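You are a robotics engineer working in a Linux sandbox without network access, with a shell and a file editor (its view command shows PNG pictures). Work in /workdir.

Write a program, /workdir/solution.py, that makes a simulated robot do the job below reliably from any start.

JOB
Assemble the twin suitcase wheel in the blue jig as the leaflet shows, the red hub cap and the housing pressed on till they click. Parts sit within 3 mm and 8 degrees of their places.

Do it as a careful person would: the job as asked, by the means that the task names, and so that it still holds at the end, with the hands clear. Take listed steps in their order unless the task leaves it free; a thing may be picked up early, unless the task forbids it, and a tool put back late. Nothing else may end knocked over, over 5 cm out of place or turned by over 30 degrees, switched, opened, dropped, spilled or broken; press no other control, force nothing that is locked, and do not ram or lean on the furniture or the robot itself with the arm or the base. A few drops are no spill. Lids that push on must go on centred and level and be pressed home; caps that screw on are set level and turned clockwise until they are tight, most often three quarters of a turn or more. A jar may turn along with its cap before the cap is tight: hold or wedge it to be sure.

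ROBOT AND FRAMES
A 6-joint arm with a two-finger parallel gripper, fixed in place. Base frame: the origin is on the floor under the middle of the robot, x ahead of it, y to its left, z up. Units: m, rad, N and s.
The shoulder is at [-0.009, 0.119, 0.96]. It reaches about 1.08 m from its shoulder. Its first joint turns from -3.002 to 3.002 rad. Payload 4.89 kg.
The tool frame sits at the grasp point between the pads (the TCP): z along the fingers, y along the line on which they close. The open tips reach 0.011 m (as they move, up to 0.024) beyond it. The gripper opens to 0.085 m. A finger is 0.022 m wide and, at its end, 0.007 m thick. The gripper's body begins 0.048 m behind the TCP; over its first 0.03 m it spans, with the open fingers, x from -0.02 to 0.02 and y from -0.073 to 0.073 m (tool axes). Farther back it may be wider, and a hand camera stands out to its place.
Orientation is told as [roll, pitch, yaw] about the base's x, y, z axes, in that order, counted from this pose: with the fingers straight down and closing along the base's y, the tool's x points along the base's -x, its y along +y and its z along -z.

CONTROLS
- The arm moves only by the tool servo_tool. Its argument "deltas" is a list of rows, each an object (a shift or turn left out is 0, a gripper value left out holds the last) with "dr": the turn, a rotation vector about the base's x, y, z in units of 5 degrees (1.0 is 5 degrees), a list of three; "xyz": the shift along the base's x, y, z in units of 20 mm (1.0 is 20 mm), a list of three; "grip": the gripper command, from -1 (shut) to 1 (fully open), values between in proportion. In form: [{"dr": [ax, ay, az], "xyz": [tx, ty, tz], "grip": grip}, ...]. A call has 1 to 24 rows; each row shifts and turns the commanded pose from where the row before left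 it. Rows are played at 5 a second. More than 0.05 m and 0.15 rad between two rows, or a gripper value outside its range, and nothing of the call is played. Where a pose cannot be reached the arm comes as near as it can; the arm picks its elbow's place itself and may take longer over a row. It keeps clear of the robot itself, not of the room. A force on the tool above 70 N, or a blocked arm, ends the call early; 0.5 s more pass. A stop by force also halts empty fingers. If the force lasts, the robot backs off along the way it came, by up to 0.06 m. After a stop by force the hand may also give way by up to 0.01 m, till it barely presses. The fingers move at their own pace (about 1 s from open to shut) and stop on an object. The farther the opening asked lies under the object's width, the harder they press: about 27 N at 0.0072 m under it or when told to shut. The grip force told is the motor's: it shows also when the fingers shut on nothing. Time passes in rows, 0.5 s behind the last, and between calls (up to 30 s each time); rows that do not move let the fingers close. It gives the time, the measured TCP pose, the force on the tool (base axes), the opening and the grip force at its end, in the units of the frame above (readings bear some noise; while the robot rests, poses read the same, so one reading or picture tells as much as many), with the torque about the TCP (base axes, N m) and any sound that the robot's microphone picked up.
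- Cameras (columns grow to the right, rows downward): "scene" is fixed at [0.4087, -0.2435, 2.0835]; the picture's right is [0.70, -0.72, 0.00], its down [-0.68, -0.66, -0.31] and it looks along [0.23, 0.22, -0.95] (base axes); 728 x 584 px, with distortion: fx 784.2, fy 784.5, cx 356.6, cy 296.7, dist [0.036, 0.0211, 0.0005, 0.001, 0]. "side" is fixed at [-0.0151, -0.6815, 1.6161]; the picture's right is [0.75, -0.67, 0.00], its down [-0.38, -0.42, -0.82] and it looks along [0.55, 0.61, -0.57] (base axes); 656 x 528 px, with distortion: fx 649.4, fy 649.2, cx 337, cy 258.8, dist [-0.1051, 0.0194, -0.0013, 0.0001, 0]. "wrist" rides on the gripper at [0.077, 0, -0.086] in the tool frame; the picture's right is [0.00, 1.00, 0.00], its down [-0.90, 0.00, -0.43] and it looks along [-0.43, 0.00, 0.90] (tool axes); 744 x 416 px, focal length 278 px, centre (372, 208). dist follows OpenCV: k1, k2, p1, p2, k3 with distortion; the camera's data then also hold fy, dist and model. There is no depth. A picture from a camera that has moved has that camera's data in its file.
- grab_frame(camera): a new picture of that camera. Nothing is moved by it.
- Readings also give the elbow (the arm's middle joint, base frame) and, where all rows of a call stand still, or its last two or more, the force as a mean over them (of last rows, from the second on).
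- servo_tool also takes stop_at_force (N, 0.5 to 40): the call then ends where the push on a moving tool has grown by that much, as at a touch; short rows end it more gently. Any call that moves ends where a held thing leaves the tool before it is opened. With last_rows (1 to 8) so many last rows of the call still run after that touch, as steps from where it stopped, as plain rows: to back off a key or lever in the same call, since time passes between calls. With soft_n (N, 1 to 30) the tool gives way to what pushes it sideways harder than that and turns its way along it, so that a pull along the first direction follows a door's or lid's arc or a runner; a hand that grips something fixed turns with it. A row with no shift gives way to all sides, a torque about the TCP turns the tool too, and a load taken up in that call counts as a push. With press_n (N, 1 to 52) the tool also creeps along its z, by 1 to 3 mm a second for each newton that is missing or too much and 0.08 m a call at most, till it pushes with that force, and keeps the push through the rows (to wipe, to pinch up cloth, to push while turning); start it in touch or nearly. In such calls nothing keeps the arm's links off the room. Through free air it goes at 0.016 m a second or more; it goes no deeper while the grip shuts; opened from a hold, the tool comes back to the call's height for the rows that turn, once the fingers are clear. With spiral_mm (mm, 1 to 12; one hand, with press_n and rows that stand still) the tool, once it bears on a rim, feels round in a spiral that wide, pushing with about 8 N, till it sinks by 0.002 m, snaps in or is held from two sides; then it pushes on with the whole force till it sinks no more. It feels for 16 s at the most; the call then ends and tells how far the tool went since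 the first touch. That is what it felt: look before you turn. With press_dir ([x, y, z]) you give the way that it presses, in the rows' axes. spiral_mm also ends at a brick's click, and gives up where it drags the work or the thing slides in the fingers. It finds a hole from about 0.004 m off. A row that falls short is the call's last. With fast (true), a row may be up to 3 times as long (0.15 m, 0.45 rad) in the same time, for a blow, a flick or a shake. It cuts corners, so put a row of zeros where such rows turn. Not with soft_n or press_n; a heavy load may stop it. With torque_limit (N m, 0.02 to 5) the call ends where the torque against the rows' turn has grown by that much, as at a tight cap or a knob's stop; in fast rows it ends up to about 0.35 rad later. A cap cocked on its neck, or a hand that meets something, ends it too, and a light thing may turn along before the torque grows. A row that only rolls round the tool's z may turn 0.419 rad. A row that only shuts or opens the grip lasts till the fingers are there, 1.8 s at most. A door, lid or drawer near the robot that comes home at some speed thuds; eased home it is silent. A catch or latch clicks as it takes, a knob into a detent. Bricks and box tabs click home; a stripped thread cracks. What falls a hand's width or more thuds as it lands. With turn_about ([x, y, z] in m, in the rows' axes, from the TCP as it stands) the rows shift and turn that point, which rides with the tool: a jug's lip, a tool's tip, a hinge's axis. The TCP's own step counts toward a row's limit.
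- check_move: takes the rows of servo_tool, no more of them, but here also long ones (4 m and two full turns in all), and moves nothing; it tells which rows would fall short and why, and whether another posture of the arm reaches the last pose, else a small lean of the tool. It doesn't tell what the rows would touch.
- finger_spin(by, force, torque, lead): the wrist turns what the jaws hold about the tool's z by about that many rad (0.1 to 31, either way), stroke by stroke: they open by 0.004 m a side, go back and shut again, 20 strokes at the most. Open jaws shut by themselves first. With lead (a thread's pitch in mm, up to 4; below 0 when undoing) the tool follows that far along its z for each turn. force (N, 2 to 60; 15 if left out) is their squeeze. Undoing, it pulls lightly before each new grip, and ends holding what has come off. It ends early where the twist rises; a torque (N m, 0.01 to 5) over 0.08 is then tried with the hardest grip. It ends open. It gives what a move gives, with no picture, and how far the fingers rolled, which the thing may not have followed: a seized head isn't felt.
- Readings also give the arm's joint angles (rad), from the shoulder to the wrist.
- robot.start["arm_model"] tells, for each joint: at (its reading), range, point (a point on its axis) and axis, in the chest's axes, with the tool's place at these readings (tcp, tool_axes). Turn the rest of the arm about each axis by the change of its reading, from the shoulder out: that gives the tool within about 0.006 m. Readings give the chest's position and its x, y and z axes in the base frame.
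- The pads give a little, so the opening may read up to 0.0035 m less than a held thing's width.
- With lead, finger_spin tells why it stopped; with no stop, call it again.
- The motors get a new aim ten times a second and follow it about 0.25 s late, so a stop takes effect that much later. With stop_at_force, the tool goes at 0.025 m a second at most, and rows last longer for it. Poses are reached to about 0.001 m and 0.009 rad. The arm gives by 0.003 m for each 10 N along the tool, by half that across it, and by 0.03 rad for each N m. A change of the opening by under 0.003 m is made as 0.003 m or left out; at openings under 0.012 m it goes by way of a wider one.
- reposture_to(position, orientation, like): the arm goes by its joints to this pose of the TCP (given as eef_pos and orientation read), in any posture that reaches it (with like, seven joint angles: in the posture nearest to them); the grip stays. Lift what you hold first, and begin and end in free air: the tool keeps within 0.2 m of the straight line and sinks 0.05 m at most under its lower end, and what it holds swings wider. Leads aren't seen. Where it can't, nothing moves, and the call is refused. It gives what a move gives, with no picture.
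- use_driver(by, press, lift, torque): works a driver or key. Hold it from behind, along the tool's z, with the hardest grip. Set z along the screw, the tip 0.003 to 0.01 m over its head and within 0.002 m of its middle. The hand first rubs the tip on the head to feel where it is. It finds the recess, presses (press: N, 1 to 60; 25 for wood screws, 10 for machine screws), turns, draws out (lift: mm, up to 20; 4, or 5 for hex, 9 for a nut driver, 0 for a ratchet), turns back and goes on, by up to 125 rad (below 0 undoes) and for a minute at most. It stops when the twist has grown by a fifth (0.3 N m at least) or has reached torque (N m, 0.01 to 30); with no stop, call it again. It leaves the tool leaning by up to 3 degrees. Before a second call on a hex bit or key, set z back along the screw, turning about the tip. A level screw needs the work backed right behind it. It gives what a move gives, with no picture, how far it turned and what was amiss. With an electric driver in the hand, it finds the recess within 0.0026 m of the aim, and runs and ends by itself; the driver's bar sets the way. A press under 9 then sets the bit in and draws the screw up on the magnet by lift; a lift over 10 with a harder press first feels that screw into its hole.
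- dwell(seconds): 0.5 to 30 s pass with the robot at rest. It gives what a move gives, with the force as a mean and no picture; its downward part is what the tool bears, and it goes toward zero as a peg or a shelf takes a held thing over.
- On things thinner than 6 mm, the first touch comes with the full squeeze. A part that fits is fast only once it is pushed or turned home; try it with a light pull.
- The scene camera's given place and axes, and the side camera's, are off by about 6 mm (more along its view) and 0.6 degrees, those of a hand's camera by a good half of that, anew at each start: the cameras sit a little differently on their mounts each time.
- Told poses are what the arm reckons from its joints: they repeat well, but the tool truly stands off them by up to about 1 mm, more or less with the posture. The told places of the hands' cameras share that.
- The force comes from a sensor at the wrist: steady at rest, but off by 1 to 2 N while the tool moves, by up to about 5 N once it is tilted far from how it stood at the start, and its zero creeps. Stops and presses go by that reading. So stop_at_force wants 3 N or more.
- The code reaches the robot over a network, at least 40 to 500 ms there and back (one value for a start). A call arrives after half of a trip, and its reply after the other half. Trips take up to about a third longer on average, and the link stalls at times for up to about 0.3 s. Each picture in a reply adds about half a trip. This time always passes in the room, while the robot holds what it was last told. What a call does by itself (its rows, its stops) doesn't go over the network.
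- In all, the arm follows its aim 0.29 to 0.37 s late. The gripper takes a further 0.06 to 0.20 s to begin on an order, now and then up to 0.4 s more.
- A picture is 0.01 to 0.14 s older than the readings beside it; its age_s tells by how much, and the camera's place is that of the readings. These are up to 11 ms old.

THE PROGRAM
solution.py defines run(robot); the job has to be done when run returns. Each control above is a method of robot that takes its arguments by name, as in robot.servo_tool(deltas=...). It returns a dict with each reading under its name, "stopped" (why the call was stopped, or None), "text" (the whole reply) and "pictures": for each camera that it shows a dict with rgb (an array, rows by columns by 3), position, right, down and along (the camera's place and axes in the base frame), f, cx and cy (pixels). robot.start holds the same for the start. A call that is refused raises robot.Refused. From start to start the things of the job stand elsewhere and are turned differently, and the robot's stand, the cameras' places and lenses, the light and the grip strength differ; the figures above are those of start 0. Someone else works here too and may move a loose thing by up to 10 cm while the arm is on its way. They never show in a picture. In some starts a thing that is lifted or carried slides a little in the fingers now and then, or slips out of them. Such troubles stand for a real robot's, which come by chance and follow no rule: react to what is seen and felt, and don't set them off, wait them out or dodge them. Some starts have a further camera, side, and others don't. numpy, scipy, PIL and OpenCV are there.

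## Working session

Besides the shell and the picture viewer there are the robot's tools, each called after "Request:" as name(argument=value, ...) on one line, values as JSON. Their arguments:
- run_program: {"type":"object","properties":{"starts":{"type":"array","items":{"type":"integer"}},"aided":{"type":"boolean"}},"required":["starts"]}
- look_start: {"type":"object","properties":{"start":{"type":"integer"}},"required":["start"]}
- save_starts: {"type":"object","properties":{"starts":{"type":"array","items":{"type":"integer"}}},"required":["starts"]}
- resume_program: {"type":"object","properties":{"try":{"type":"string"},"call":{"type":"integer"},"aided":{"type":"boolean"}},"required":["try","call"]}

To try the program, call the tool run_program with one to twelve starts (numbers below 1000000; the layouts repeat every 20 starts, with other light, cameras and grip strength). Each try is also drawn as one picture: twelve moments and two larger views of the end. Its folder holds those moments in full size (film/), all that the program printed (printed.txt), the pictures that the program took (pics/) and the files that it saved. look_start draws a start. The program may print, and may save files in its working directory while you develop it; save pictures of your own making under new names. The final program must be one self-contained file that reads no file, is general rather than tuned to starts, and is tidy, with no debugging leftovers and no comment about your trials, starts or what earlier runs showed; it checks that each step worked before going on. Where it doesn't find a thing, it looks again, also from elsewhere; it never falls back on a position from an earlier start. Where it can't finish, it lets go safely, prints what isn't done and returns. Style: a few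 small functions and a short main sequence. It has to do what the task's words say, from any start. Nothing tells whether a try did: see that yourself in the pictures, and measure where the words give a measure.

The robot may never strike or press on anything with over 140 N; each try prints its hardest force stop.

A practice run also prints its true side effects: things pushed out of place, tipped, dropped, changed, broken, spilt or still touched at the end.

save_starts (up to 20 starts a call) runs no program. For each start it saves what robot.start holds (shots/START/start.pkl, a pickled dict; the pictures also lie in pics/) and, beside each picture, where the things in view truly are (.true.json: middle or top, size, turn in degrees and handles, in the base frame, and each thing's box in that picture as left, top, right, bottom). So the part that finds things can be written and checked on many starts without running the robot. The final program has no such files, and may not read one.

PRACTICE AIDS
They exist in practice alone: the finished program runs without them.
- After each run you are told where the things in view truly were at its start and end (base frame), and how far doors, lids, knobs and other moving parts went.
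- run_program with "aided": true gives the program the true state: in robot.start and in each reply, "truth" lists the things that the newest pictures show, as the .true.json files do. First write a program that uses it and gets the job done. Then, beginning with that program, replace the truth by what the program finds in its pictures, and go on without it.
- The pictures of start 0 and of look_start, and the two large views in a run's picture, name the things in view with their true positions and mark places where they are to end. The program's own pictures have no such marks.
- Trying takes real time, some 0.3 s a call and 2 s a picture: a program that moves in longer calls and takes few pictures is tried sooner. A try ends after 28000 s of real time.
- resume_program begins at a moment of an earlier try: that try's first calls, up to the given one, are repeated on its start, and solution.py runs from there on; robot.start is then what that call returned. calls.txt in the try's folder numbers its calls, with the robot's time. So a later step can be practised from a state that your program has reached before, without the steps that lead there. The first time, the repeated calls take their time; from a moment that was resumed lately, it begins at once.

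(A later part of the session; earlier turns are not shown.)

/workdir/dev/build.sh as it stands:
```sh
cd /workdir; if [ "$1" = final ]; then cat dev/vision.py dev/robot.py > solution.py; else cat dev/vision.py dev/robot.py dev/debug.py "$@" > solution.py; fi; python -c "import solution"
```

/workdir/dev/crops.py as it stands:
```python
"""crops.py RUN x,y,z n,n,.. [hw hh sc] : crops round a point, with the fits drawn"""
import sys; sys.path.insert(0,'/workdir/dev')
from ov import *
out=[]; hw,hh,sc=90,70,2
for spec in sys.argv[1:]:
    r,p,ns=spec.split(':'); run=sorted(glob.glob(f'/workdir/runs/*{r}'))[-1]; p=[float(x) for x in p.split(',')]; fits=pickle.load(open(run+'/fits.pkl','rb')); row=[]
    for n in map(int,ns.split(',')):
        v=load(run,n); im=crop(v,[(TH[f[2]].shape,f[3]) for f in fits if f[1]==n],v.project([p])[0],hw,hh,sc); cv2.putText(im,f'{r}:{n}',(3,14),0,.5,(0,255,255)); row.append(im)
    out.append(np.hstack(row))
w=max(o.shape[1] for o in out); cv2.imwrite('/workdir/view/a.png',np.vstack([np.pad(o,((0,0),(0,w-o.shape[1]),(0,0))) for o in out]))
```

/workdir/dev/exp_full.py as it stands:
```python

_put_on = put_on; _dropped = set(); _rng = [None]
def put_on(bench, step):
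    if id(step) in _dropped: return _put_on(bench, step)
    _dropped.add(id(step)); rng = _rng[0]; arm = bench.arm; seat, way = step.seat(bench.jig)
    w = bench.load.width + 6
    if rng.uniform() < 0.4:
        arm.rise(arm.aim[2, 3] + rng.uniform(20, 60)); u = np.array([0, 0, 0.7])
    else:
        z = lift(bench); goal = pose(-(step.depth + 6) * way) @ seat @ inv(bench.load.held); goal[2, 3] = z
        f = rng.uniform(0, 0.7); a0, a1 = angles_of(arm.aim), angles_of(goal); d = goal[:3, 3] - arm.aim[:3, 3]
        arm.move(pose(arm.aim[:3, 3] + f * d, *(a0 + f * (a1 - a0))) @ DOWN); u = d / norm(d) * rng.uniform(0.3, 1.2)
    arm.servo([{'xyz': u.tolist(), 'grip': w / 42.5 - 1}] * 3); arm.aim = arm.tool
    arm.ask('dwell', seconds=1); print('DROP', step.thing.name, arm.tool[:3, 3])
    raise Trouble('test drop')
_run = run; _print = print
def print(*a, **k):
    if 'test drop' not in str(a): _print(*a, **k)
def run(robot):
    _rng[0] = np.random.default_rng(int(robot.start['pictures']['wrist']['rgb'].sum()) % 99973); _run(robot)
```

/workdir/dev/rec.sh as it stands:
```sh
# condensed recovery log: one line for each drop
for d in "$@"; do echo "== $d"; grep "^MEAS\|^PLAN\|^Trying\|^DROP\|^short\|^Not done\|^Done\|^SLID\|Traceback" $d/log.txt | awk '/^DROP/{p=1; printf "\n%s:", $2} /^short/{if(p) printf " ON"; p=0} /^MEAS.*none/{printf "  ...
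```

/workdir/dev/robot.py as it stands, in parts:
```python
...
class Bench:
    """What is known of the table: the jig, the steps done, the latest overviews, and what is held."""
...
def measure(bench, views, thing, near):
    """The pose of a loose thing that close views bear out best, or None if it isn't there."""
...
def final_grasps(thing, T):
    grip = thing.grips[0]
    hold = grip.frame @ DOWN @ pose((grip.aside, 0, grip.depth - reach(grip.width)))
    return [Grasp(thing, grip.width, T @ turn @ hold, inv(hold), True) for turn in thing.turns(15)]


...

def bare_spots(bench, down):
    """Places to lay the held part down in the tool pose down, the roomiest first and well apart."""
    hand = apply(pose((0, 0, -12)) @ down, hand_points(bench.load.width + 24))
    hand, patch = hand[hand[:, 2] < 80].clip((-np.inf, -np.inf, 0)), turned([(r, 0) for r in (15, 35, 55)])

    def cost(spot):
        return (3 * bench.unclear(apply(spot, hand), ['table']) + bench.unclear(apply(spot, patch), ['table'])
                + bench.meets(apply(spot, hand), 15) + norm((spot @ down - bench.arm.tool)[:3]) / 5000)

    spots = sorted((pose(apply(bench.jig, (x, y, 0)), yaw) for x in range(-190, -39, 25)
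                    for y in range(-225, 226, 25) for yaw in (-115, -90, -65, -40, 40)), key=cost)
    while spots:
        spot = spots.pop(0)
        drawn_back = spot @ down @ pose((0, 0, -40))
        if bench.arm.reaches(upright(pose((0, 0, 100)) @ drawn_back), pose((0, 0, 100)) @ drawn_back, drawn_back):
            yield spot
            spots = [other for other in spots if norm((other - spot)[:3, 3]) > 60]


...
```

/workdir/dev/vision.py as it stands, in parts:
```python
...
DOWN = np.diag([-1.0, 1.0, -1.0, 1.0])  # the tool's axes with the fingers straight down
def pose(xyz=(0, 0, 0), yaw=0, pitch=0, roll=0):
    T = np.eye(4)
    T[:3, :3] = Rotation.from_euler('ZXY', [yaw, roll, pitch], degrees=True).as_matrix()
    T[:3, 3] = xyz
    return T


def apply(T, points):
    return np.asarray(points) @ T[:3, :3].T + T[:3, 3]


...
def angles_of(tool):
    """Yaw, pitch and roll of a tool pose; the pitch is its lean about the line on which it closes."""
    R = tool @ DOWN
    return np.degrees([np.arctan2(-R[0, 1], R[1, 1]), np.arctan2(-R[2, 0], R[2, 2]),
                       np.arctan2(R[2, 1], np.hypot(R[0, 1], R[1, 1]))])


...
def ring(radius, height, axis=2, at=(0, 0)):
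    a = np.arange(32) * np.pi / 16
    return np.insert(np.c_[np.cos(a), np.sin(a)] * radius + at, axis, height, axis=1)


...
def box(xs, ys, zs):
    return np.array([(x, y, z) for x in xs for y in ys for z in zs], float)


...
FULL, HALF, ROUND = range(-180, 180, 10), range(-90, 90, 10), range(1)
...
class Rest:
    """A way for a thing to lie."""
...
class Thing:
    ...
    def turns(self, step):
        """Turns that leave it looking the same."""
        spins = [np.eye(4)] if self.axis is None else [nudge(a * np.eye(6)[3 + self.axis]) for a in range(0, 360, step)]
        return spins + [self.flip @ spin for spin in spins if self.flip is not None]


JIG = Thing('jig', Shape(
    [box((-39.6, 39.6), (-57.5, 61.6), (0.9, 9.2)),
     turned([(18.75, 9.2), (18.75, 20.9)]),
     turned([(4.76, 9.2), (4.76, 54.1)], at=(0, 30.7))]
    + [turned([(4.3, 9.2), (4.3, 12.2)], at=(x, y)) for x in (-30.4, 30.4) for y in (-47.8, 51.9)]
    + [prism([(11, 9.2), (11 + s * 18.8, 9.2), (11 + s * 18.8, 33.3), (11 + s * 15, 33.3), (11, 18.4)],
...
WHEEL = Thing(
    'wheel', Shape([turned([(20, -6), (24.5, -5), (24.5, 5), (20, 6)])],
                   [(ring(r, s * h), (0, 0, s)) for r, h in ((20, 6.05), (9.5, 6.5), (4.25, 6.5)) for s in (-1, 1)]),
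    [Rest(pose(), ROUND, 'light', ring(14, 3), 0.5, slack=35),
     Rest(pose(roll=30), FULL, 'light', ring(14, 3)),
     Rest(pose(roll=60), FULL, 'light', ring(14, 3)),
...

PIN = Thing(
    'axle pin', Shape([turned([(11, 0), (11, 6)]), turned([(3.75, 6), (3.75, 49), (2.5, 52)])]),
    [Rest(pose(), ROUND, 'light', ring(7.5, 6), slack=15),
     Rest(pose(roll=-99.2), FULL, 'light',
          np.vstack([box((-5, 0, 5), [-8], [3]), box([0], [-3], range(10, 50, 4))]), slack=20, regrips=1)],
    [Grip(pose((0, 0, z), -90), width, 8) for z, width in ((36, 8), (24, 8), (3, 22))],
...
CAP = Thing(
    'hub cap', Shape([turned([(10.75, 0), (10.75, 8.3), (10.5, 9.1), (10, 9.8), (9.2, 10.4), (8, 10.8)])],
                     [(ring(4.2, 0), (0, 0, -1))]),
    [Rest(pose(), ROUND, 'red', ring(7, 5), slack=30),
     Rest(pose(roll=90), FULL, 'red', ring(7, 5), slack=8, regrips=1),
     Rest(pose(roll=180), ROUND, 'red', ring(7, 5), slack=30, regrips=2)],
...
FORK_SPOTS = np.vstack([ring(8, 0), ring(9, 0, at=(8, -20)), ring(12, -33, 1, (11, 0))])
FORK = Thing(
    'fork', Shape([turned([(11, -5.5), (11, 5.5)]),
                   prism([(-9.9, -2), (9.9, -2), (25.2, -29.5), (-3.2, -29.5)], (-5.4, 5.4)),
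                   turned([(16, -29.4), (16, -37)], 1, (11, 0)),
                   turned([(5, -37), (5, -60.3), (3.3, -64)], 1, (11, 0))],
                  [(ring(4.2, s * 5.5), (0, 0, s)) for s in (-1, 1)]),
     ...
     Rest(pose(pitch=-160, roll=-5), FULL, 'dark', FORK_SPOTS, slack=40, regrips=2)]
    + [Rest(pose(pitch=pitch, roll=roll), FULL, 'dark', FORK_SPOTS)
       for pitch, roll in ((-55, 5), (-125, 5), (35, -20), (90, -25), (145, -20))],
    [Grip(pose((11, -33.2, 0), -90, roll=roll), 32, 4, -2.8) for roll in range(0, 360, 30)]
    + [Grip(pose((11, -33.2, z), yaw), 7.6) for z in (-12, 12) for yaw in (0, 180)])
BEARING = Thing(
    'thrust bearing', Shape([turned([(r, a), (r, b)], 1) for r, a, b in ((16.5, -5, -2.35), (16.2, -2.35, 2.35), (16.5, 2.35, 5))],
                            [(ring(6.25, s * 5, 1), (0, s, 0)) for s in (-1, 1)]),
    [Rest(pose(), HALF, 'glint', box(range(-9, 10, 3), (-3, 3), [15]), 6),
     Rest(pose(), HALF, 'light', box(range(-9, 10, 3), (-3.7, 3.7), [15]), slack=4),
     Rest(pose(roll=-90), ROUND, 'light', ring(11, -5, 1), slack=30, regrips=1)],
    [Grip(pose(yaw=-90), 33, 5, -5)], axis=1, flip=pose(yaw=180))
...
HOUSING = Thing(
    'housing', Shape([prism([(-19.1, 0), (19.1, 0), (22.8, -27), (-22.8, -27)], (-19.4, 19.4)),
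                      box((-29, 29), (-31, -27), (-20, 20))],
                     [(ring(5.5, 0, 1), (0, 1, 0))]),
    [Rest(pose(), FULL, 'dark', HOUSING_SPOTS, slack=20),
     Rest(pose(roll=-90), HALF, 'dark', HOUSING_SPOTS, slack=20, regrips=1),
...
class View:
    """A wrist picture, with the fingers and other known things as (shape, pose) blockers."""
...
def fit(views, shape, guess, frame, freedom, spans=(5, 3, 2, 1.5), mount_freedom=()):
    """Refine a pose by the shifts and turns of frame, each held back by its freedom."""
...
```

View /workdir/view/a.png

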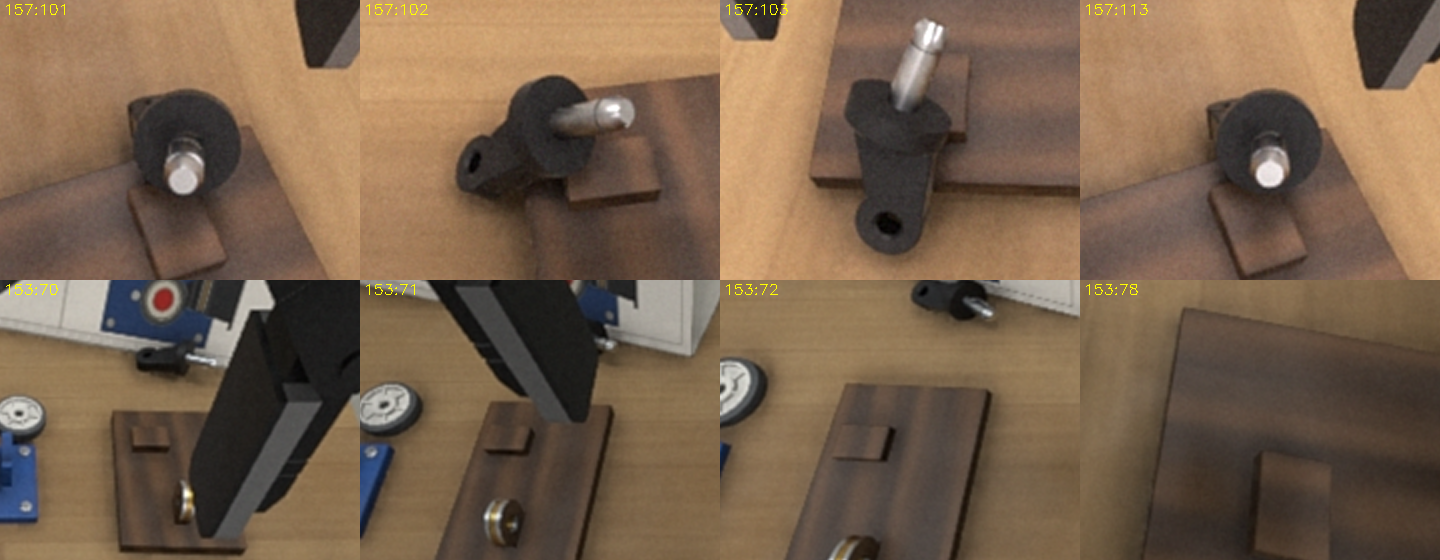

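```bash
cd /workdir && python - <<'EOF'
p='/workdir/dev/vision.py'; s=open(p).read()
def rep(a,b):
    global s
    assert s.count(a)==1,(s.count(a),a); s=s.replace(a,b)
rep("""    + [Rest(pose(pitch=pitch, roll=roll), FULL, 'dark', FORK_SPOTS)
       for pitch, roll in ((-55, 5), (-125, 5), (35, -20), (90, -25), (145, -20))],""",
"""    + [Rest(pose(pitch=pitch, roll=roll), FULL, 'dark', FORK_SPOTS)
       for pitch, roll in ((-55, 5), (-125, 5), (35, -20), (90, -25), (145, -20), (55, 5), (125, 5),
                           *product(range(-180, 180, 45), (-45, 30)))],""")
rep("""     Rest(pose(roll=-90), ROUND, 'light', ring(11, -5, 1), slack=30, regrips=1)],""",
"""     Rest(pose(roll=-90), ROUND, 'light', ring(11, -5, 1), slack=30, regrips=1),
     Rest(pose(roll=-45), FULL, 'light', ring(11, -5, 1))],""")
rep("""PIN = Thing(""","""PIN_SPOTS = np.vstack([box((-5, 0, 5), [-8], [3]), box([0], [-3], range(10, 50, 4))])
PIN = Thing(""")
rep("""     Rest(pose(roll=-99.2), FULL, 'light',
          np.vstack([box((-5, 0, 5), [-8], [3]), box([0], [-3], range(10, 50, 4))]), slack=20, regrips=1)],""",
"""     Rest(pose(roll=-99.2), FULL, 'light', PIN_SPOTS, slack=20, regrips=1),
     Rest(pose(roll=-65), FULL, 'light', PIN_SPOTS),
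     Rest(pose(roll=-130), FULL, 'light', PIN_SPOTS)],""")
open(p,'w').write(s)
EOF
cat > dev/t_re.py <<'EOF'
"""measure again on recorded views; prints what differs from the record.  t_re.py NAMEPART RUNGLOB.."""
import sys,glob,pickle,re,time; sys.path.insert(0,'/workdir')
exec(open('dev/vision.py').read()+open('dev/robot.py').read())
from multiprocessing import Pool
np.set_printoptions(precision=0,suppress=True,linewidth=200); cv2.setNumThreads(1)
TH={t.name:t for t in (JIG,PIN,WHEEL,FORK,CAP,BEARING,HOUSING)}
def load(run,n):
    pic,tool,w,table,mount,bl,truth=pickle.load(open(f'{run}/v{n:03d}.pkl','rb'))
    pic['rgb']=cv2.imdecode(pic['rgb'],1); return View(pic,tool,w,table,mount,[(TH[k].shape,T) for k,T in bl])
def one(c):
    run,n,name,T0,q0=c; vs=[load(run,k) for k in (n-2,n-1,n)]; th=TH[name]; t0=time.time()
    b=Bench(None); b.fixed=vs[0].blockers[1:]; b.jig=b.fixed[0][1]; near=vs[1].tool[:3,3]+(40,0,0)
    T=measure(b,vs,th,near); dt=time.time()-t0
    if T is None and T0 is None: return None,dt
    if T is not None and T0 is not None:
        d=min(norm(apply(T@s,th.shape.corners)-apply(T0,th.shape.corners),axis=1).max() for s in th.turns(3))
        if d<2: return None,dt
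    else: d=-1
    q=fit(vs,th.shape,T,T,(0,)*6,(1.5,)).quality if T is not None else 0
    return f"{run[-3:]}:{n} {name} was q={q0:.2f} now q={q:.2f} d={d:.1f} {angles_of(T@DOWN) if T is not None else ''}",dt
if __name__=='__main__':
    cases=[]
    for run in sorted(sum((glob.glob(a) for a in sys.argv[2:]),[])):
        fits={f[1]:f for f in pickle.load(open(run+'/fits.pkl','rb')) if f[0]=='measure'}
        for n,name,none in re.findall(r'^MEAS v(\d+) ([a-z ]+?) (none|q=)',open(run+'/log.txt').read(),re.M):
            if re.search(sys.argv[1],name): cases.append((run,int(n),name,*((None,0) if none=='none' else fits[int(n)][3:5])))
    with Pool(2) as p: res=p.map(one,cases,1)
    for r,_ in res:
        if r: print(r)
    print(len(res),'cases, mean time',np.mean([r[1] for r in res]))
EOF
timeout 570 python dev/t_re.py fork runs/025_start157 runs/025_start153 runs/025_start152
```

```text
157:103 fork was q=0.00 now q=0.70 d=-1.0 [-24. -17. -43.]
157:115 fork was q=0.00 now q=0.70 d=-1.0 [-24. -17. -43.]
157:118 fork was q=0.00 now q=0.70 d=-1.0 [-24. -18. -43.]
29 cases, mean time 16.639229371629913
```

```bash
cd /workdir && timeout 570 python dev/t_re.py 'pin|bearing' 'runs/025_*' 'runs/023_*' runs/021_start12[01]
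```

```text
72 cases, mean time 7.463445650206672
```

```bash
cd /workdir && awk '/^DROP fork/{p=1} p' runs/025_start153/log.txt | grep -v "mv #\|FIT is_on\|look_from\|release\|none" | cut -c1-190 | sed 's/  */ /g' | head -22; grep -h "^MEAS.*\(housing\|fork\)\|^PLAN\|^DROP\|^short" runs/025_start152/log.txt | awk '/^DROP (fork|housing)/{p=1} /^short/{p=0} p' | cut -c1-120 | sed 's/  */ /g'
```

```text
DROP fork [ 766.1 -130.8 882.1]
MEAS v78 fork q=0.67 c=[ 863.4 -135. 754.9] ypr=[-33. -9. -11.] low=0.0 21s
PLAN [-122. -11. 9.] w 32 cost 2.23 final 3s
 do #312 pick {'grip': 46} t=568.0 p=[ 859. -126.5 859.8] a=[-121.6 -11. 8.7] F=[-0.4, 1.4, 0.2] w=46.4 
FIT pick v79 fork q=0.67 moved=[ 0. -0.4 -0.8][ 0. -0. 0.] c=[ 863.2 -135.5 754.2] ypr=[-33. -9. -11.] 
 do #316 pick {'stop_at_force': 6} t=573.2 p=[ 859.9 -137. 786.9] a=[-121.6 -11. 8.8] F=[-1.1, 0.9, 0.2] w=46.4 ['stopped in row 11: FS']
Trying again: the fork has moved or was missed
MEAS v106 fork q=0.69 c=[ 863.5 -135. 754.9] ypr=[-33. -10. -11.] low=0.0 14s
PLAN [ 58. -20. -10.] w 32 cost 2.38 down 1.18 [ -0. -22. -15.] off 0.00 2s
 do #403 pick {'grip': 46} t=772.9 p=[ 839. -156.4 854.7] a=[ 58.5 -20.1 -9.7] F=[-1.2, 1.4, 0.7] w=46.4 
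 do #406 pick {'stop_at_force': 6} t=777.9 p=[ 855.3 -146.2 777.7] a=[ 58.5 -20.1 -9.7] F=[-0.5, 0.3, 1.3] w=46.4 ['stopped in row 12: FS']
Trying again: the fork has moved or was missed
MEAS v136 fork q=0.68 c=[ 863.5 -135. 754.9] ypr=[-34. -9. -11.] low=0.0 11s
PLAN [-34. -10. -11.] w 7.6 cost 2.43 down 1.07 [ -0. -21. -5.] off 0.02 3s
 do #502 pick {'grip': 22} t=995.6 p=[ 859.4 -119.7 871.6] a=[-33.3 -9.7 -11. ] F=[-0.2, 1.4, -0.6] w=21.6 
 do #506 pick {'stop_at_force': 6} t=1001.2 p=[ 861.4 -133.1 788.8] a=[-33.6 -10.2 -10.9] F=[-0.1, 1.0, 0.1] w=21.6 
 do #507 pick {'grip': 0} t=1002.5 p=[ 861.4 -133.2 788.8] a=[-33.5 -9.9 -10.7] F=[0.0, 1.7, 0.3] w=8.8 
 chk every row is in reach
 do #512 lay_down {'stop_at_force': 5} t=1014.2 p=[ 584.3 -132.1 797.8] a=[-115.2 -20.6 -4.9] F=[0.9, 1.2, -0.4] w=8.8 
 do #513 lay_down {'stop_at_force': 4} t=1016.5 p=[ 584.2 -131.9 787.3] a=[-115. -20.6 -4.9] F=[0.2, 0.7, -0.1] w=8.8 ['stopped in row 7: FS']
MEAS v139 fork q=0.67 c=[ 583.7 -140.4 754.9] ypr=[-116. -20. -5.] low=0.0 19s
PLAN [-26. 0. 10.] w 32 cost 1.27 down 1.00 [-0. 0. 10.] off 0.00 1s
DROP fork [802.1 -63.4 872.4]
MEAS v74 fork q=0.59 c=[ 891.1 -138.9 756.3] ypr=[-94. -56. 8.] low=0.0 19s
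PLAN [-94. -20. 8.] w 7.6 cost 1.83 down 1.05 [ 0. 16. -5.] off 0.20 2s
MEAS v78 fork q=0.61 c=[ 711.1 -189.3 755.8] ypr=[-115. -20. -5.] low=0.0 15s
PLAN [-26. -20. 10.] w 32 cost 1.40 down 1.07 [ -0. -20. 10.] off 0.00 1s
MEAS v82 fork q=0.67 c=[ 710.6 -193.2 755.8] ypr=[-129. -20. -5.] low=0.0 34s
PLAN [-40. -20. 10.] w 32 cost 1.40 down 1.07 [ -0. -20. 10.] off 0.00 1s
MEAS v86 fork q=0.66 c=[ 711.6 -193.3 755.8] ypr=[-129. -20. -5.] low=0.0 28s
PLAN [51. 15. 5.] w 7.6 cost 1.38 down 1.05 [-0. 15. 5.] off 0.00 2s
MEAS v90 fork q=0.60 c=[ 709.3 -193.3 755.8] ypr=[-139. -20. -5.] low=0.0 35s
PLAN [133. -5. 20.] w 32 cost 0.77 final 0s
DROP housing [705.5 -96.3 869.6]
MEAS v191 housing q=0.72 c=[ 640.3 -149.6 756.7] ypr=[34. 12. 90.] low=0.0 10s
PLAN [-44. -10. -0.] w 45 cost 1.53 down 1.40 [-0. 70. -0.] off 0.02 1s
MEAS v195 housing q=0.82 c=[612. 14.2 761.2] ypr=[-50. 0. 0.] low=0.0 9s
PLAN [40. -0. 0.] w 45 cost 1.14 down 1.00 [-0. 0. -0.] off 0.00 1s
MEAS v199 housing q=0.82 c=[609.9 13.7 761.2] ypr=[-50. 0. 0.] low=0.0 17s
PLAN [40. 0. 0.] w 45 cost 1.14 down 1.00 [-0. 0. -0.] off 0.00 2s
MEAS v203 housing q=0.82 c=[610. 14. 761.2] ypr=[-50. 0. 0.] low=0.0 13s
PLAN [40. 0. 0.] w 45 cost 1.13 down 1.00 [-0. 0. -0.] off 0.00 1s
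MEAS v207 housing q=0.81 c=[610.8 13.9 761.2] ypr=[-50. 0. 0.] low=0.0 9s
PLAN [-140. 0. -0.] w 45 cost 0.38 final 0s
```

```bash
cd /workdir && python - <<'EOF'
p='/workdir/dev/robot.py'; s=open(p).read()
def rep(a,b):
    global s
    assert s.count(a)==1,(s.count(a),a); s=s.replace(a,b)
rep('''def bare_spots(bench, down):
''','''def hard_to_take(thing, T):
    """Whether a part is the right way up, but turned too far for the wrist."""
    angles = [abs(angles_of(grasp.tool)) for grasp in final_grasps(thing, T)]
    return min((yaw for yaw, *lean in angles if max(lean) < 60), default=0) > 120


def bare_spots(bench, down):
''')
rep('''    spots = sorted((pose(apply(bench.jig, (x, y, 0)), yaw) for x in range(-190, -39, 25)
                    for y in range(-225, 226, 25) for yaw in (-115, -90, -65, -40, 40)), key=cost)
''','''    yaws = [yaw for yaw in (-115, -90, -65, -40, 0, 40)
            if not hard_to_take(bench.load.thing, pose(yaw=yaw) @ down @ bench.load.held)]
    spots = sorted((pose(apply(bench.jig, (x, y, 0)), yaw)
                    for x, y, yaw in product(range(-190, -39, 25), range(-225, 226, 25), yaws)), key=cost)
''')
open(p,'w').write(s)
EOF
grep -B8 -A8 "slid too far" runs/025_start157/log.txt | grep -v "mv #" | cut -c1-190 | sed 's/  */ /g'; python dev/crops.py 157:670,10,830:37,38,39
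```

```text
FIT in_hand v39 axle pin q=0.76 moved=[ 0.1 -0. 0.1][ 0. -0. 0.] c=[670.6 9.3 794.6] ypr=[-0. -0. -0.] 
 do #186 put_on {'stop_at_force': 6} t=365.1 p=[670.6 8.6 819.3] a=[-90.3 0.4 -0.2] F=[0.0, -0.1, 0.7] w=8.0 ['stopped in row 4: FS']
FIT in_hand v40 axle pin q=0.35 moved=[0.2 0. 0.1][ 0. -0. -0.] c=[669.6 9.7 793.8] ypr=[ 0. -0. -0.] 
SLID q=0.82 [ 0.2 0.1 11. ] [0. 0.1 0. ]
Trying again: the axle pin has slid too far in the fingers
 chk every row is in reach
 do #194 lay_down {'stop_at_force': 5} t=379.7 p=[631. 133.9 814.6] a=[-64.9 -0.1 -0.1] F=[-0.1, -0.3, -0.1] w=8.0 
 do #195 lay_down {'stop_at_force': 4} t=382.2 p=[630.9 133.7 804.3] a=[-64.9 -0.1 -0.1] F=[-0.2, -0.2, 0.4] w=8.0 ['stopped in row 7: FS']
 do #196 release {'grip': 22} t=383.8 p=[630.9 133.7 804.3] a=[-64.9 -0.1 -0.1] F=[-0.1, -0.3, 0.7] w=21.5 
```

View /workdir/view/a.png

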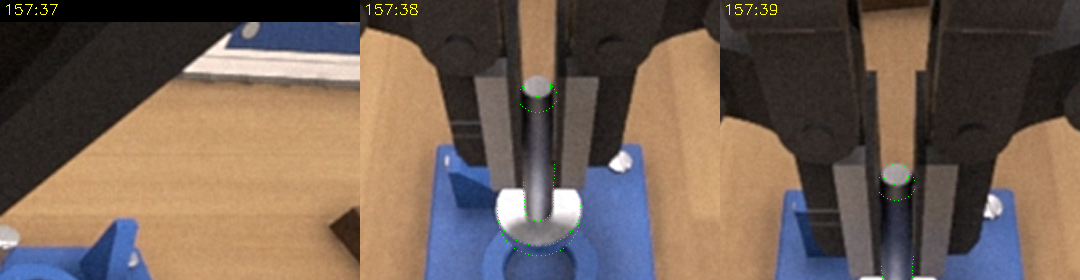

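```bash
cd /workdir && sh dev/build.sh dev/exp_full.py
```

```text
(no output)
```

Request:
run_program(starts=[158,159,160,161,162,163,164,165])

```text
start 158: the program ran to its end; ended at 1889 s after 978 calls; force stops 0; side effects: none; picture: runs/026_start158/film.png
truly, at the start (base frame, m): axle pin middle [0.742, -0.023, 0.766], turned 137.0 degrees; suitcase wheel middle [0.699, 0.261, 0.746], turned 157.0 degrees; suitcase wheel middle [0.494, 0.021, 0.746], turned 101.0 degrees; wheel fork middle [0.739, -0.12, 0.768], turned 2.0 degrees; thrust bearing middle [0.657, -0.118, 0.763], turned 2.0 degrees; hub cap middle [0.676, 0.327, 0.746], turned -63.0 degrees; wheel housing middle [0.529, -0.098, 0.76], turned -26.0 degrees; fork rest middle [0.697, -0.116, 0.751], turned -88.0 degrees
truly, at the end (base frame, m): axle pin middle [0.669, 0.11, 0.782], turned -116.0 degrees; suitcase wheel middle [0.67, 0.11, 0.769], turned 65.0 degrees; suitcase wheel middle [0.669, 0.11, 0.794], turned -110.0 degrees; wheel fork middle [0.678, 0.084, 0.781], turned 1.0 degrees; thrust bearing middle [0.681, 0.068, 0.781], turned -180.0 degrees; hub cap middle [0.669, 0.11, 0.807], turned -162.0 degrees; wheel housing middle [0.682, 0.047, 0.781], turned 1.0 degrees; fork rest middle [0.697, -0.116, 0.751], turned -88.0 degrees; leaflet middle [0.922, 0.092, 0.873], turned -87.0 degrees
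truly, parts that move: white card box inner wall turns from 90 (shut) to 0 (open) degrees: -0 at the start, -0 to -0 on the way, -0 at the end; white card box wall top turns from 90 (shut) to 0 (open) degrees: -0 at the start, -0 to -0 on the way, -0 at the end; white card box front wall turns from 90 (shut) to 0 (open) degrees: -0 at the start, -0 to -0 on the way, -0 at the end; white card box right front ear turns from 90 (shut) to 0 (open) degrees: -0 at the start, -0 to -0 on the way, -0 at the end; white card box left front ear turns from 90 (shut) to 0 (open) degrees: -0 at the start, -0 to -0 on the way, -0 at the end; stapler arm turns from 0 (shut) to 9 (open) degrees: -0 at the start, -0 to -0 on the way, -0 at the end
Trying again: stopped in row 5: the held thing left the tool; the commanded pose is now the measured one
Trying again: stopped in row 5: the held thing left the tool; the commanded pose is now the measured one
Trying again: the fork would not go on
Trying again: stopped in row 6: the held thing left the tool; the commanded pose is now the measured one

start 159: the program ran to its end; ended at 1755 s after 928 calls; force stops 0; side effects: none; picture: runs/026_start159/film.png
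truly, at the start (base frame, m): axle pin middle [0.676, 0.233, 0.766], turned -70.0 degrees; suitcase wheel middle [0.535, 0.214, 0.746], turned 10.0 degrees; suitcase wheel middle [0.494, 0.066, 0.746], turned 2.0 degrees; wheel fork middle [0.773, -0.013, 0.768], turned 21.0 degrees; thrust bearing middle [0.695, -0.037, 0.763], turned 21.0 degrees; hub cap middle [0.596, 0.328, 0.746], turned 175.0 degrees; wheel housing middle [0.531, -0.03, 0.76], turned -36.0 degrees; fork rest middle [0.733, -0.023, 0.751], turned -69.0 degrees
truly, at the end (base frame, m): axle pin middle [0.67, 0.111, 0.782], turned -161.0 degrees; suitcase wheel middle [0.67, 0.11, 0.769], turned -95.0 degrees; suitcase wheel middle [0.67, 0.11, 0.794], turned 103.0 degrees; wheel fork middle [0.678, 0.084, 0.781], turned 0.0 degrees; thrust bearing middle [0.681, 0.068, 0.781], turned 1.0 degrees; hub cap middle [0.67, 0.111, 0.807], turned 95.0 degrees; wheel housing middle [0.681, 0.047, 0.781], turned 0.0 degrees; fork rest middle [0.733, -0.024, 0.751], turned -69.0 degrees; leaflet middle [0.961, 0.074, 0.873], turned -88.0 degrees
truly, parts that move: white card box inner wall turns from 90 (shut) to 0 (open) degrees: -0 at the start, -0 to -0 on the way, -0 at the end; white card box wall top turns from 90 (shut) to 0 (open) degrees: -0 at the start, -0 to -0 on the way, -0 at the end; white card box front wall turns from 90 (shut) to 0 (open) degrees: -0 at the start, -0 to -0 on the way, -0 at the end; white card box right front ear turns from 90 (shut) to 0 (open) degrees: -0 at the start, -0 to -0 on the way, -0 at the end
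Trying again: stopped in row 6: the held thing left the tool; the commanded pose is now the measured one
Trying again: stopped in row 5: the held thing left the tool; the commanded pose is now the measured one

start 160: the program ran to its end; ended at 1729 s after 810 calls; force stops 0; side effects: none; picture: runs/026_start160/film.png
truly, at the start (base frame, m): axle pin middle [0.734, 0.332, 0.766], turned 91.0 degrees; suitcase wheel middle [0.894, 0.175, 0.746], turned 126.0 degrees; suitcase wheel middle [0.609, 0.143, 0.746], turned 150.0 degrees; wheel fork middle [0.826, -0.178, 0.768], turned 0.0 degrees; thrust bearing middle [0.745, -0.173, 0.763], turned 0.0 degrees; hub cap middle [0.895, -0.121, 0.746], turned 17.0 degrees; wheel housing middle [0.68, -0.039, 0.76], turned -3.0 degrees; roll of webbing middle [0.64, 0.505, 0.75], turned -90.0 degrees
truly, at the end (base frame, m): axle pin middle [0.77, 0.06, 0.782], turned -10.0 degrees; suitcase wheel middle [0.77, 0.06, 0.794], turned 34.0 degrees; suitcase wheel middle [0.77, 0.06, 0.768], turned 73.0 degrees; wheel fork middle [0.778, 0.034, 0.781], turned 0.0 degrees; thrust bearing middle [0.781, 0.018, 0.781], turned 1.0 degrees; hub cap middle [0.77, 0.06, 0.807], turned 2.0 degrees; wheel housing middle [0.781, -0.003, 0.781], turned 180.0 degrees; fork rest middle [0.784, -0.174, 0.751], turned -91.0 degrees; leaflet middle [1.062, -0.038, 0.873], turned -87.0 degrees
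truly, parts that move: white card box inner wall turns from 90 (shut) to 0 (open) degrees: -0 at the start, -0 to -0 on the way, -0 at the end; white card box wall top turns from 90 (shut) to 0 (open) degrees: -0 at the start, -0 to -0 on the way, -0 at the end; white card box front wall turns from 90 (shut) to 0 (open) degrees: -0 at the start, -0 to -0 on the way, -0 at the end; white card box left front ear turns from 90 (shut) to 0 (open) degrees: -0 at the start, -0 to -0 on the way, -0 at the end; white card box right front ear turns from 90 (shut) to 0 (open) degrees: -0 at the start, -0 to -0 on the way, -0 at the end; stapler arm turns from 0 (shut) to 9 (open) degrees: -0 at the start, -0 to -0 on the way, -0 at the end

start 161: the program ran to its end; ended at 1844 s after 856 calls; force stops 0; side effects: none; picture: runs/026_start161/film.png
truly, at the start (base frame, m): axle pin middle [0.596, 0.167, 0.766], turned 38.0 degrees; suitcase wheel middle [0.719, 0.127, 0.746], turned 6.0 degrees; suitcase wheel middle [0.569, 0.089, 0.746], turned 79.0 degrees; wheel fork middle [0.797, -0.203, 0.768], turned 7.0 degrees; thrust bearing middle [0.715, -0.209, 0.763], turned 7.0 degrees; hub cap middle [0.625, 0.006, 0.746], turned 117.0 degrees; wheel housing middle [0.598, -0.073, 0.76], turned -20.0 degrees; roll of webbing middle [0.59, 0.455, 0.75], turned -90.0 degrees
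truly, at the end (base frame, m): axle pin middle [0.72, 0.011, 0.782], turned -82.0 degrees; suitcase wheel middle [0.72, 0.01, 0.769], turned -99.0 degrees; suitcase wheel middle [0.72, 0.011, 0.794], turned 133.0 degrees; wheel fork middle [0.728, -0.016, 0.781], turned 0.0 degrees; thrust bearing middle [0.731, -0.032, 0.781], turned 0.0 degrees; hub cap middle [0.72, 0.011, 0.807], turned -7.0 degrees; wheel housing middle [0.731, -0.053, 0.781], turned 0.0 degrees; fork rest middle [0.755, -0.204, 0.751], turned -83.0 degrees; leaflet middle [1.038, 0.07, 0.873], turned -97.0 degrees
truly, parts that move: white card box inner wall turns from 90 (shut) to 0 (open) degrees: -0 at the start, -0 to -0 on the way, -0 at the end; white card box wall top turns from 90 (shut) to 0 (open) degrees: -0 at the start, -0 to -0 on the way, -0 at the end; white card box left front ear turns from 90 (shut) to 0 (open) degrees: -0 at the start, -0 to -0 on the way, -0 at the end; white card box front wall turns from 90 (shut) to 0 (open) degrees: -0 at the start, -0 to -0 on the way, -0 at the end
Trying again: the wheel has moved or was missed

start 162: the program ran to its end; ended at 2308 s after 1286 calls; force stops 0; side effects: none; picture: runs/026_start162/film.png
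truly, at the start (base frame, m): axle pin middle [0.569, 0.015, 0.766], turned 17.0 degrees; suitcase wheel middle [0.883, 0.072, 0.746], turned 0.0 degrees; suitcase wheel middle [0.636, 0.228, 0.746], turned 5.0 degrees; wheel fork middle [0.832, -0.087, 0.768], turned -6.0 degrees; thrust bearing middle [0.752, -0.073, 0.763], turned -6.0 degrees; hub cap middle [0.905, -0.065, 0.746], turned 28.0 degrees; wheel housing middle [0.633, -0.036, 0.76], turned -17.0 degrees; fork rest middle [0.792, -0.078, 0.751], turned -96.0 degrees
truly, at the end (base frame, m): axle pin middle [0.77, 0.11, 0.782], turned -102.0 degrees; suitcase wheel middle [0.77, 0.111, 0.768], turned -156.0 degrees; suitcase wheel middle [0.77, 0.11, 0.794], turned -95.0 degrees; wheel fork middle [0.778, 0.084, 0.781], turned 0.0 degrees; thrust bearing middle [0.781, 0.068, 0.781], turned -180.0 degrees; hub cap middle [0.77, 0.11, 0.807], turned 81.0 degrees; wheel housing middle [0.781, 0.047, 0.781], turned 0.0 degrees; fork rest middle [0.792, -0.078, 0.751], turned -96.0 degrees; leaflet middle [1.056, 0.185, 0.873], turned -85.0 degrees
Trying again: stopped in row 6: the held thing left the tool; the commanded pose is now the measured one
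Trying again: the hub cap has moved or was missed
Trying again: stopped in row 6: the held thing left the tool; the commanded pose is now the measured one
Trying again: stopped in row 18: the held thing left the tool; the commanded pose is now the measured one
Trying again: the hub cap could not be turned the right way up
Trying again: stopped in row 4: the held thing left the tool; the commanded pose is now the measured one
Trying again: stopped in row 4: the held thing left the tool; the commanded pose is now the measured one

start 163: the program ran to its end; ended at 1269 s after 732 calls; force stops 0; side effects: none; picture: runs/026_start163/film.png
truly, at the start (base frame, m): axle pin middle [0.495, 0.05, 0.766], turned 99.0 degrees; suitcase wheel middle [0.599, 0.246, 0.746], turned 8.0 degrees; suitcase wheel middle [0.8, 0.266, 0.746], turned -143.0 degrees; wheel fork middle [0.799, -0.132, 0.768], turned 14.0 degrees; thrust bearing middle [0.719, -0.148, 0.763], turned 14.0 degrees; hub cap middle [0.819, 0.0, 0.746], turned 30.0 degrees; wheel housing middle [0.573, -0.009, 0.76], turned 12.0 degrees; roll of webbing middle [0.59, 0.505, 0.75], turned -90.0 degrees
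truly, at the end (base frame, m): axle pin middle [0.72, 0.061, 0.782], turned 12.0 degrees; suitcase wheel middle [0.72, 0.06, 0.794], turned -93.0 degrees; suitcase wheel middle [0.72, 0.061, 0.769], turned 104.0 degrees; wheel fork middle [0.728, 0.034, 0.781], turned 0.0 degrees; thrust bearing middle [0.731, 0.018, 0.781], turned 0.0 degrees; hub cap middle [0.72, 0.061, 0.807], turned -115.0 degrees; wheel housing middle [0.731, -0.003, 0.781], turned 0.0 degrees; fork rest middle [0.757, -0.138, 0.751], turned -76.0 degrees; leaflet middle [0.986, 0.027, 0.873], turned -92.0 degrees
truly, parts that move: white card box inner wall turns from 90 (shut) to 0 (open) degrees: -0 at the start, -0 to -0 on the way, -0 at the end; stapler arm turns from 0 (shut) to 9 (open) degrees: -0 at the start, -0 to -0 on the way, -0 at the end; white card box wall top turns from 90 (shut) to 0 (open) degrees: -0 at the start, -0 to -0 on the way, -0 at the end; white card box right front ear turns from 90 (shut) to 0 (open) degrees: -0 at the start, -0 to -0 on the way, -0 at the end

start 164: the program ran to its end; ended at 1563 s after 895 calls; force stops 0; side effects: sw housing on the floor; picture: runs/026_start164/film.png
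truly, at the start (base frame, m): axle pin middle [0.612, -0.022, 0.766], turned -154.0 degrees; suitcase wheel middle [0.83, -0.046, 0.746], turned -28.0 degrees; suitcase wheel middle [0.771, 0.193, 0.746], turned -134.0 degrees; wheel fork middle [0.774, -0.174, 0.768], turned 0.0 degrees; thrust bearing middle [0.692, -0.169, 0.763], turned 0.0 degrees; hub cap middle [0.835, 0.036, 0.746], turned 44.0 degrees; wheel housing middle [0.717, -0.264, 0.76], turned -16.0 degrees; fork rest middle [0.732, -0.169, 0.751], turned -90.0 degrees
truly, at the end (base frame, m): axle pin middle [0.72, 0.01, 0.782], turned 51.0 degrees; suitcase wheel middle [0.72, 0.011, 0.768], turned -103.0 degrees; suitcase wheel middle [0.72, 0.01, 0.794], turned -69.0 degrees; wheel fork middle [0.728, -0.016, 0.781], turned 0.0 degrees; thrust bearing middle [0.731, -0.032, 0.781], turned -180.0 degrees; hub cap middle [0.72, 0.01, 0.807], turned -125.0 degrees; wheel housing middle [0.115, -0.257, 0.023], turned 109.0 degrees; roll of webbing middle [0.59, 0.455, 0.75], turned -90.0 degrees; packet of rings middle [0.715, 0.45, 0.75], turned 4.0 degrees; white card box inner wall middle [0.685, 0.589, 0.741], turned to -0.0 degrees (shut 90.0, open 0.0); white card box wall top middle [0.685, 0.617, 0.741], turned to -0.0 degrees (shut 90.0, open 0.0); white card box left front ear middle [0.568, 0.646, 0.741], turned to -0.0 degrees (shut 90.0, open 0.0); white card box front wall middle [0.685, 0.646, 0.741], turned to -0.0 degrees (shut 90.0, open 0.0)
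truly, parts that move: white card box inner wall turns from 90 (shut) to 0 (open) degrees: -0 at the start, -0 to -0 on the way, -0 at the end; stapler arm turns from 0 (shut) to 9 (open) degrees: -0 at the start, -0 to -0 on the way, -0 at the end; white card box wall top turns from 90 (shut) to 0 (open) degrees: -0 at the start, -0 to -0 on the way, -0 at the end; white card box front wall turns from 90 (shut) to 0 (open) degrees: -0 at the start, -0 to -0 on the way, -0 at the end; white card box left front ear turns from 90 (shut) to 0 (open) degrees: -0 at the start, -0 to -0 on the way, -0 at the end
Trying again: the hub cap could not be turned the right way up
Not done: the housing was not found. Still to put on: housing

start 165: the program ran to its end; ended at 2018 s after 1100 calls; force stops 0; side effects: none; picture: runs/026_start165/film.png
truly, at the start (base frame, m): axle pin middle [0.691, 0.291, 0.766], turned -128.0 degrees; suitcase wheel middle [0.565, 0.298, 0.746], turned -19.0 degrees; suitcase wheel middle [0.837, 0.225, 0.746], turned 158.0 degrees; wheel fork middle [0.765, -0.037, 0.768], turned 11.0 degrees; thrust bearing middle [0.684, -0.047, 0.763], turned 11.0 degrees; hub cap middle [0.772, 0.052, 0.746], turned 160.0 degrees; wheel housing middle [0.556, 0.098, 0.76], turned 28.0 degrees; roll of webbing middle [0.59, 0.605, 0.75], turned -90.0 degrees
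truly, at the end (base frame, m): axle pin middle [0.72, 0.161, 0.782], turned 153.0 degrees; suitcase wheel middle [0.72, 0.16, 0.769], turned -108.0 degrees; suitcase wheel middle [0.72, 0.161, 0.794], turned 54.0 degrees; wheel fork middle [0.728, 0.134, 0.781], turned 0.0 degrees; thrust bearing middle [0.731, 0.118, 0.781], turned -179.0 degrees; hub cap middle [0.72, 0.161, 0.807], turned -79.0 degrees; wheel housing middle [0.731, 0.097, 0.781], turned 0.0 degrees; fork rest middle [0.722, -0.04, 0.751], turned -79.0 degrees; leaflet middle [1.034, 0.222, 0.873], turned -82.0 degrees
truly, parts that move: stapler arm turns from 0 (shut) to 9 (open) degrees: -0 at the start, -0 to -0 on the way, -0 at the end
Trying again: stopped in row 5: the held thing left the tool; the commanded pose is now the measured one
Trying again: stopped in row 9: the held thing left the tool; the commanded pose is now the measured one
Trying again: stopped in row 4: the held thing left the tool; the commanded pose is now the measured one
Trying again: stopped in row 6: the held thing left the tool; the commanded pose is now the measured one
Trying again: stopped in row 6: the held thing left the tool; the commanded pose is now the measured one
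```

```bash
cd /workdir; sh dev/rec.sh runs/026_* | sed 's/<stopped in row [0-9]*: the held thing left the to*>/<SLIP>/g' | grep -v "^$\|^Done\|^[a-z]*: v[0-9]*:.[0-9]*F ON$"
```

```text
== runs/026_start158
 <SLIP>
wheel: v51:.96F ON <SLIP> slid <the fork would not go on>
thrust: v163:.78* v167:.82F <SLIP> v183:.79* v187:.84F ON
== runs/026_start159
fork: v62:.71* v66:.74* v70:.73* v74:.72F <SLIP> v86:.76* v90:.73* v94:.74F ON
thrust: v152:.77* <SLIP> v164:.79* v168:.76F ON
housing: v187:.79* v191:.82F ON
== runs/026_start160
axle: v28:.65* v32:.91F ON
hub: v108:.96* v112:.99* v116:.00F ON
thrust: v140:.79* v144:.82F ON
housing: v163:.78* v167:.82F ON
== runs/026_start161
axle: v28:.66* v32:.62* v36:.93F ON
fork: v78:.73* v82:.70F ON
wheel: v101:.93F <the wheel has moved or was missed> v113:.95F ON
hub: v132:.95* v136:.95* v140:.00F ON
== runs/026_start162
axle: none v31:.57* v35:.84F ON
wheel: v92:.86F <SLIP> v104:.86F ON
hub: v123:.95* <the hub cap has moved or was missed> v135:.92* <SLIP> v146:.97* <SLIP> v158:.83* v162:.97* v166:.97* v170:.70* v174:.99* <the hub cap could not be turned the right way> v186:.69* <SLIP> v202:.85* v206:.98* v210:.78* v214:.75* v218:.98* <SLIP> v230:.00F slid slid ON
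thrust: v250:.84F slid ON
housing: v269:.71* v273:.74F ON
== runs/026_start163
fork: v62:.71* v66:.78* v70:.69F ON
housing: v147:.81* v151:.84F ON
== runs/026_start164
axle: v28:.63* v32:.65* v36:.93F ON
hub: v112:.91* v116:.95* v120:.93* v124:.00* v128:.99* <the hub cap could not be turned the right way> v140:.00* v144:.00F ON
housing:
Not done: the housing was not found. Still to put on: housing
== runs/026_start165
fork: v66:.67* v70:.64F ON
hub: v108:.97* v112:.90* v116:.00F ON <SLIP> <SLIP> <SLIP> <SLIP> none
housing: v218:.87* v222:.77F <SLIP> v238:.68* v242:.77F ON
```

```bash
cd /workdir && F='mv #\|FIT is_on\|look_from\|release\|chk '; c() { grep -v "$F" | cut -c1-170 | sed 's/  */ /g; s/ t=[0-9.]*//; s/stop_at_force/saf/'; }; echo 164; grep -B3 -A3 "^DROP housing" runs/026_start164/log.txt | c; echo 158; grep -B26 "fork would not go on" runs/026_start158/log.txt | c; echo 165; awk '/^DROP hub/{p=1} /^DROP thr/{p=0} p' runs/026_start165/log.txt | grep "^MEAS\|^PLAN\|left the tool'\|grip': 0" | tail -22| c
```

```text
164
 do #837 put_on {'grip': 51} p=[ 723.2 -181.4 871. ] a=[-104.2 -0. 0.3] F=[0.3, -0.2, 0.0] w=50.8 ['heard: thud']
 do #838 put_on {'seconds': 1} p=[ 723.1 -181.7 870.9] a=[-104.2 0.1 0.2] F=[0.5, -0.4, 0.3] w=50.8 ['heard: thud']
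DROP housing [ 723.1 -181.7 870.9]
158
 do #420 put_on {'saf': 6} p=[681.4 71.2 819.7] a=[-89.7 4.5 -0.5] F=[0.0, -0.2, 0.2] w=31.6 ['stopped in row 13: FS']
FIT in_hand v90 fork q=0.52 moved=[-0.1 0.2 -0.1][-0. 0. -0.2] c=[679.2 83.2 820.8] ypr=[ 1. -0. -0.] 
 do #425 put_on {'saf': 6} p=[681.7 71.5 820.8] a=[-89.6 4.2 0.2] F=[-0.3, -0.3, 0.8] w=31.6 ['stopped in row 12: FS']
FIT in_hand v91 fork q=0.52 moved=[-0. -0.1 -0.1][-0. 0. -0.] c=[678.4 83. 820.9] ypr=[0. 0. 0.] 
 do #431 put_on {'saf': 6} p=[682.5 71.4 822.3] a=[-90. 4.2 -0.4] F=[-0.2, -0.4, 0.1] w=31.6 ['stopped in row 10: FS']
FIT in_hand v92 fork q=0.54 moved=[ 0.2 -0.1 -0. ][-0. 0. 0.] c=[679. 83.6 821.1] ypr=[ 0. -0. 0.] 
 do #436 put_on {'saf': 6} p=[680.5 71. 819.3] a=[-90. 4.4 0. ] F=[-0.1, -0.4, 0.6] w=31.6 ['stopped in row 13: FS']
FIT in_hand v93 fork q=0.54 moved=[ 0. 0.1 -0.1][-0. 0. -0.1] c=[679. 83.5 821.3] ypr=[1. 0. 0.] 
 do #441 put_on {'saf': 6} p=[681.6 70.6 819.3] a=[-90. 4.2 -0.4] F=[0.0, 0.1, -0.4] w=31.6 ['stopped in row 13: FS']
FIT in_hand v94 fork q=0.52 moved=[-0.4 -0.1 -0.2][-0. 0.1 -0.1] c=[678.2 82.2 821.5] ypr=[1. 0. 0.] 
 do #446 put_on {'saf': 6} p=[681.9 72.9 822.5] a=[-90. 4. 0.] F=[-0.7, -0.4, 0.1] w=31.6 ['stopped in row 11: FS']
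Trying again: the fork would not go on
165
 do #799 pick {'grip': 0} p=[555. 213.8 776.2] a=[39.6 -0.1 0.2] F=[0.6, -1.1, -0.8] w=33.3 
 do #801 lift p=[555. 213.8 870.5] a=[39.6 -0.1 0.2] F=[0.1, -0.4, -1.6] w=0.0 ['stopped in row 6: the held thing left the tool']
MEAS v192 thrust bearing none near [946.2 121.7 759.2] best q=0.41
MEAS v195 thrust bearing q=0.77 c=[547.3 210.1 757.4] ypr=[-58. -0. 0.] low=0.4 8s
PLAN [32. -0. -0.] w 33 cost 0.19 final 0s
 do #866 pick {'grip': 0} p=[551.9 212.6 775.9] a=[32.3 -0. -0.1] F=[0.6, -0.9, -0.6] w=34.0 
MEAS v202 housing q=0.80 c=[555.2 98.1 760.7] ypr=[28. 0. 0.] low=0.0 13s
PLAN [-62. 0. -0.] w 45 cost 0.27 final 0s
 do #902 pick {'grip': 0} p=[555.3 99. 774.5] a=[-61.4 0.1 -0.3] F=[0.8, -0.7, -0.6] w=45.5 
MEAS v218 housing q=0.87 c=[609.8 56.9 756.5] ypr=[-74. -18. -90.] low=0.5 15s
PLAN [ 34. -20. -0.] w 58 cost 1.50 down 1.23 [-0. 70. 0.] off 0.00 1s
 do #965 pick {'grip': 0} p=[606.5 54.2 784.4] a=[ 34.1 -19.8 0. ] F=[1.1, -0.4, 3.1] w=58.0 
MEAS v222 housing q=0.77 c=[548.9 182.3 760.5] ypr=[130. -0. 0.] low=0.0 13s
PLAN [40. 0. 0.] w 45 cost 0.21 final 0s
 do #993 pick {'grip': 0} p=[547.7 181.1 775. ] a=[39.9 0. 0.3] F=[0.8, -0.9, 0.3] w=45.2 
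 do #995 lift p=[547.7 181.2 858.3] a=[39.9 -0.2 0.2] F=[0.4, -1.0, -1.1] w=17.5 ['stopped in row 6: the held thing left the tool']
MEAS v238 housing q=0.68 c=[586.4 213.6 756. ] ypr=[129. 175. 90.] low=0.0 22s
PLAN [ 34. -20. 0.] w 45 cost 1.50 down 1.23 [-0. 70. -0.] off 0.00 2s
 do #1050 pick {'grip': 0} p=[581.7 210.9 773.7] a=[ 34.1 -20. -0.1] F=[1.1, -0.8, 0.5] w=43.5 
MEAS v242 housing q=0.77 c=[577.6 106.3 760.5] ypr=[180. -0. 0.] low=0.0 15s
PLAN [90. 0. 0.] w 45 cost 0.33 final 0s
 do #1080 pick {'grip': 0} p=[577.7 104.5 774.7] a=[89.9 -0.1 -0.4] F=[0.9, -1.0, 0.0] w=45.2 
```

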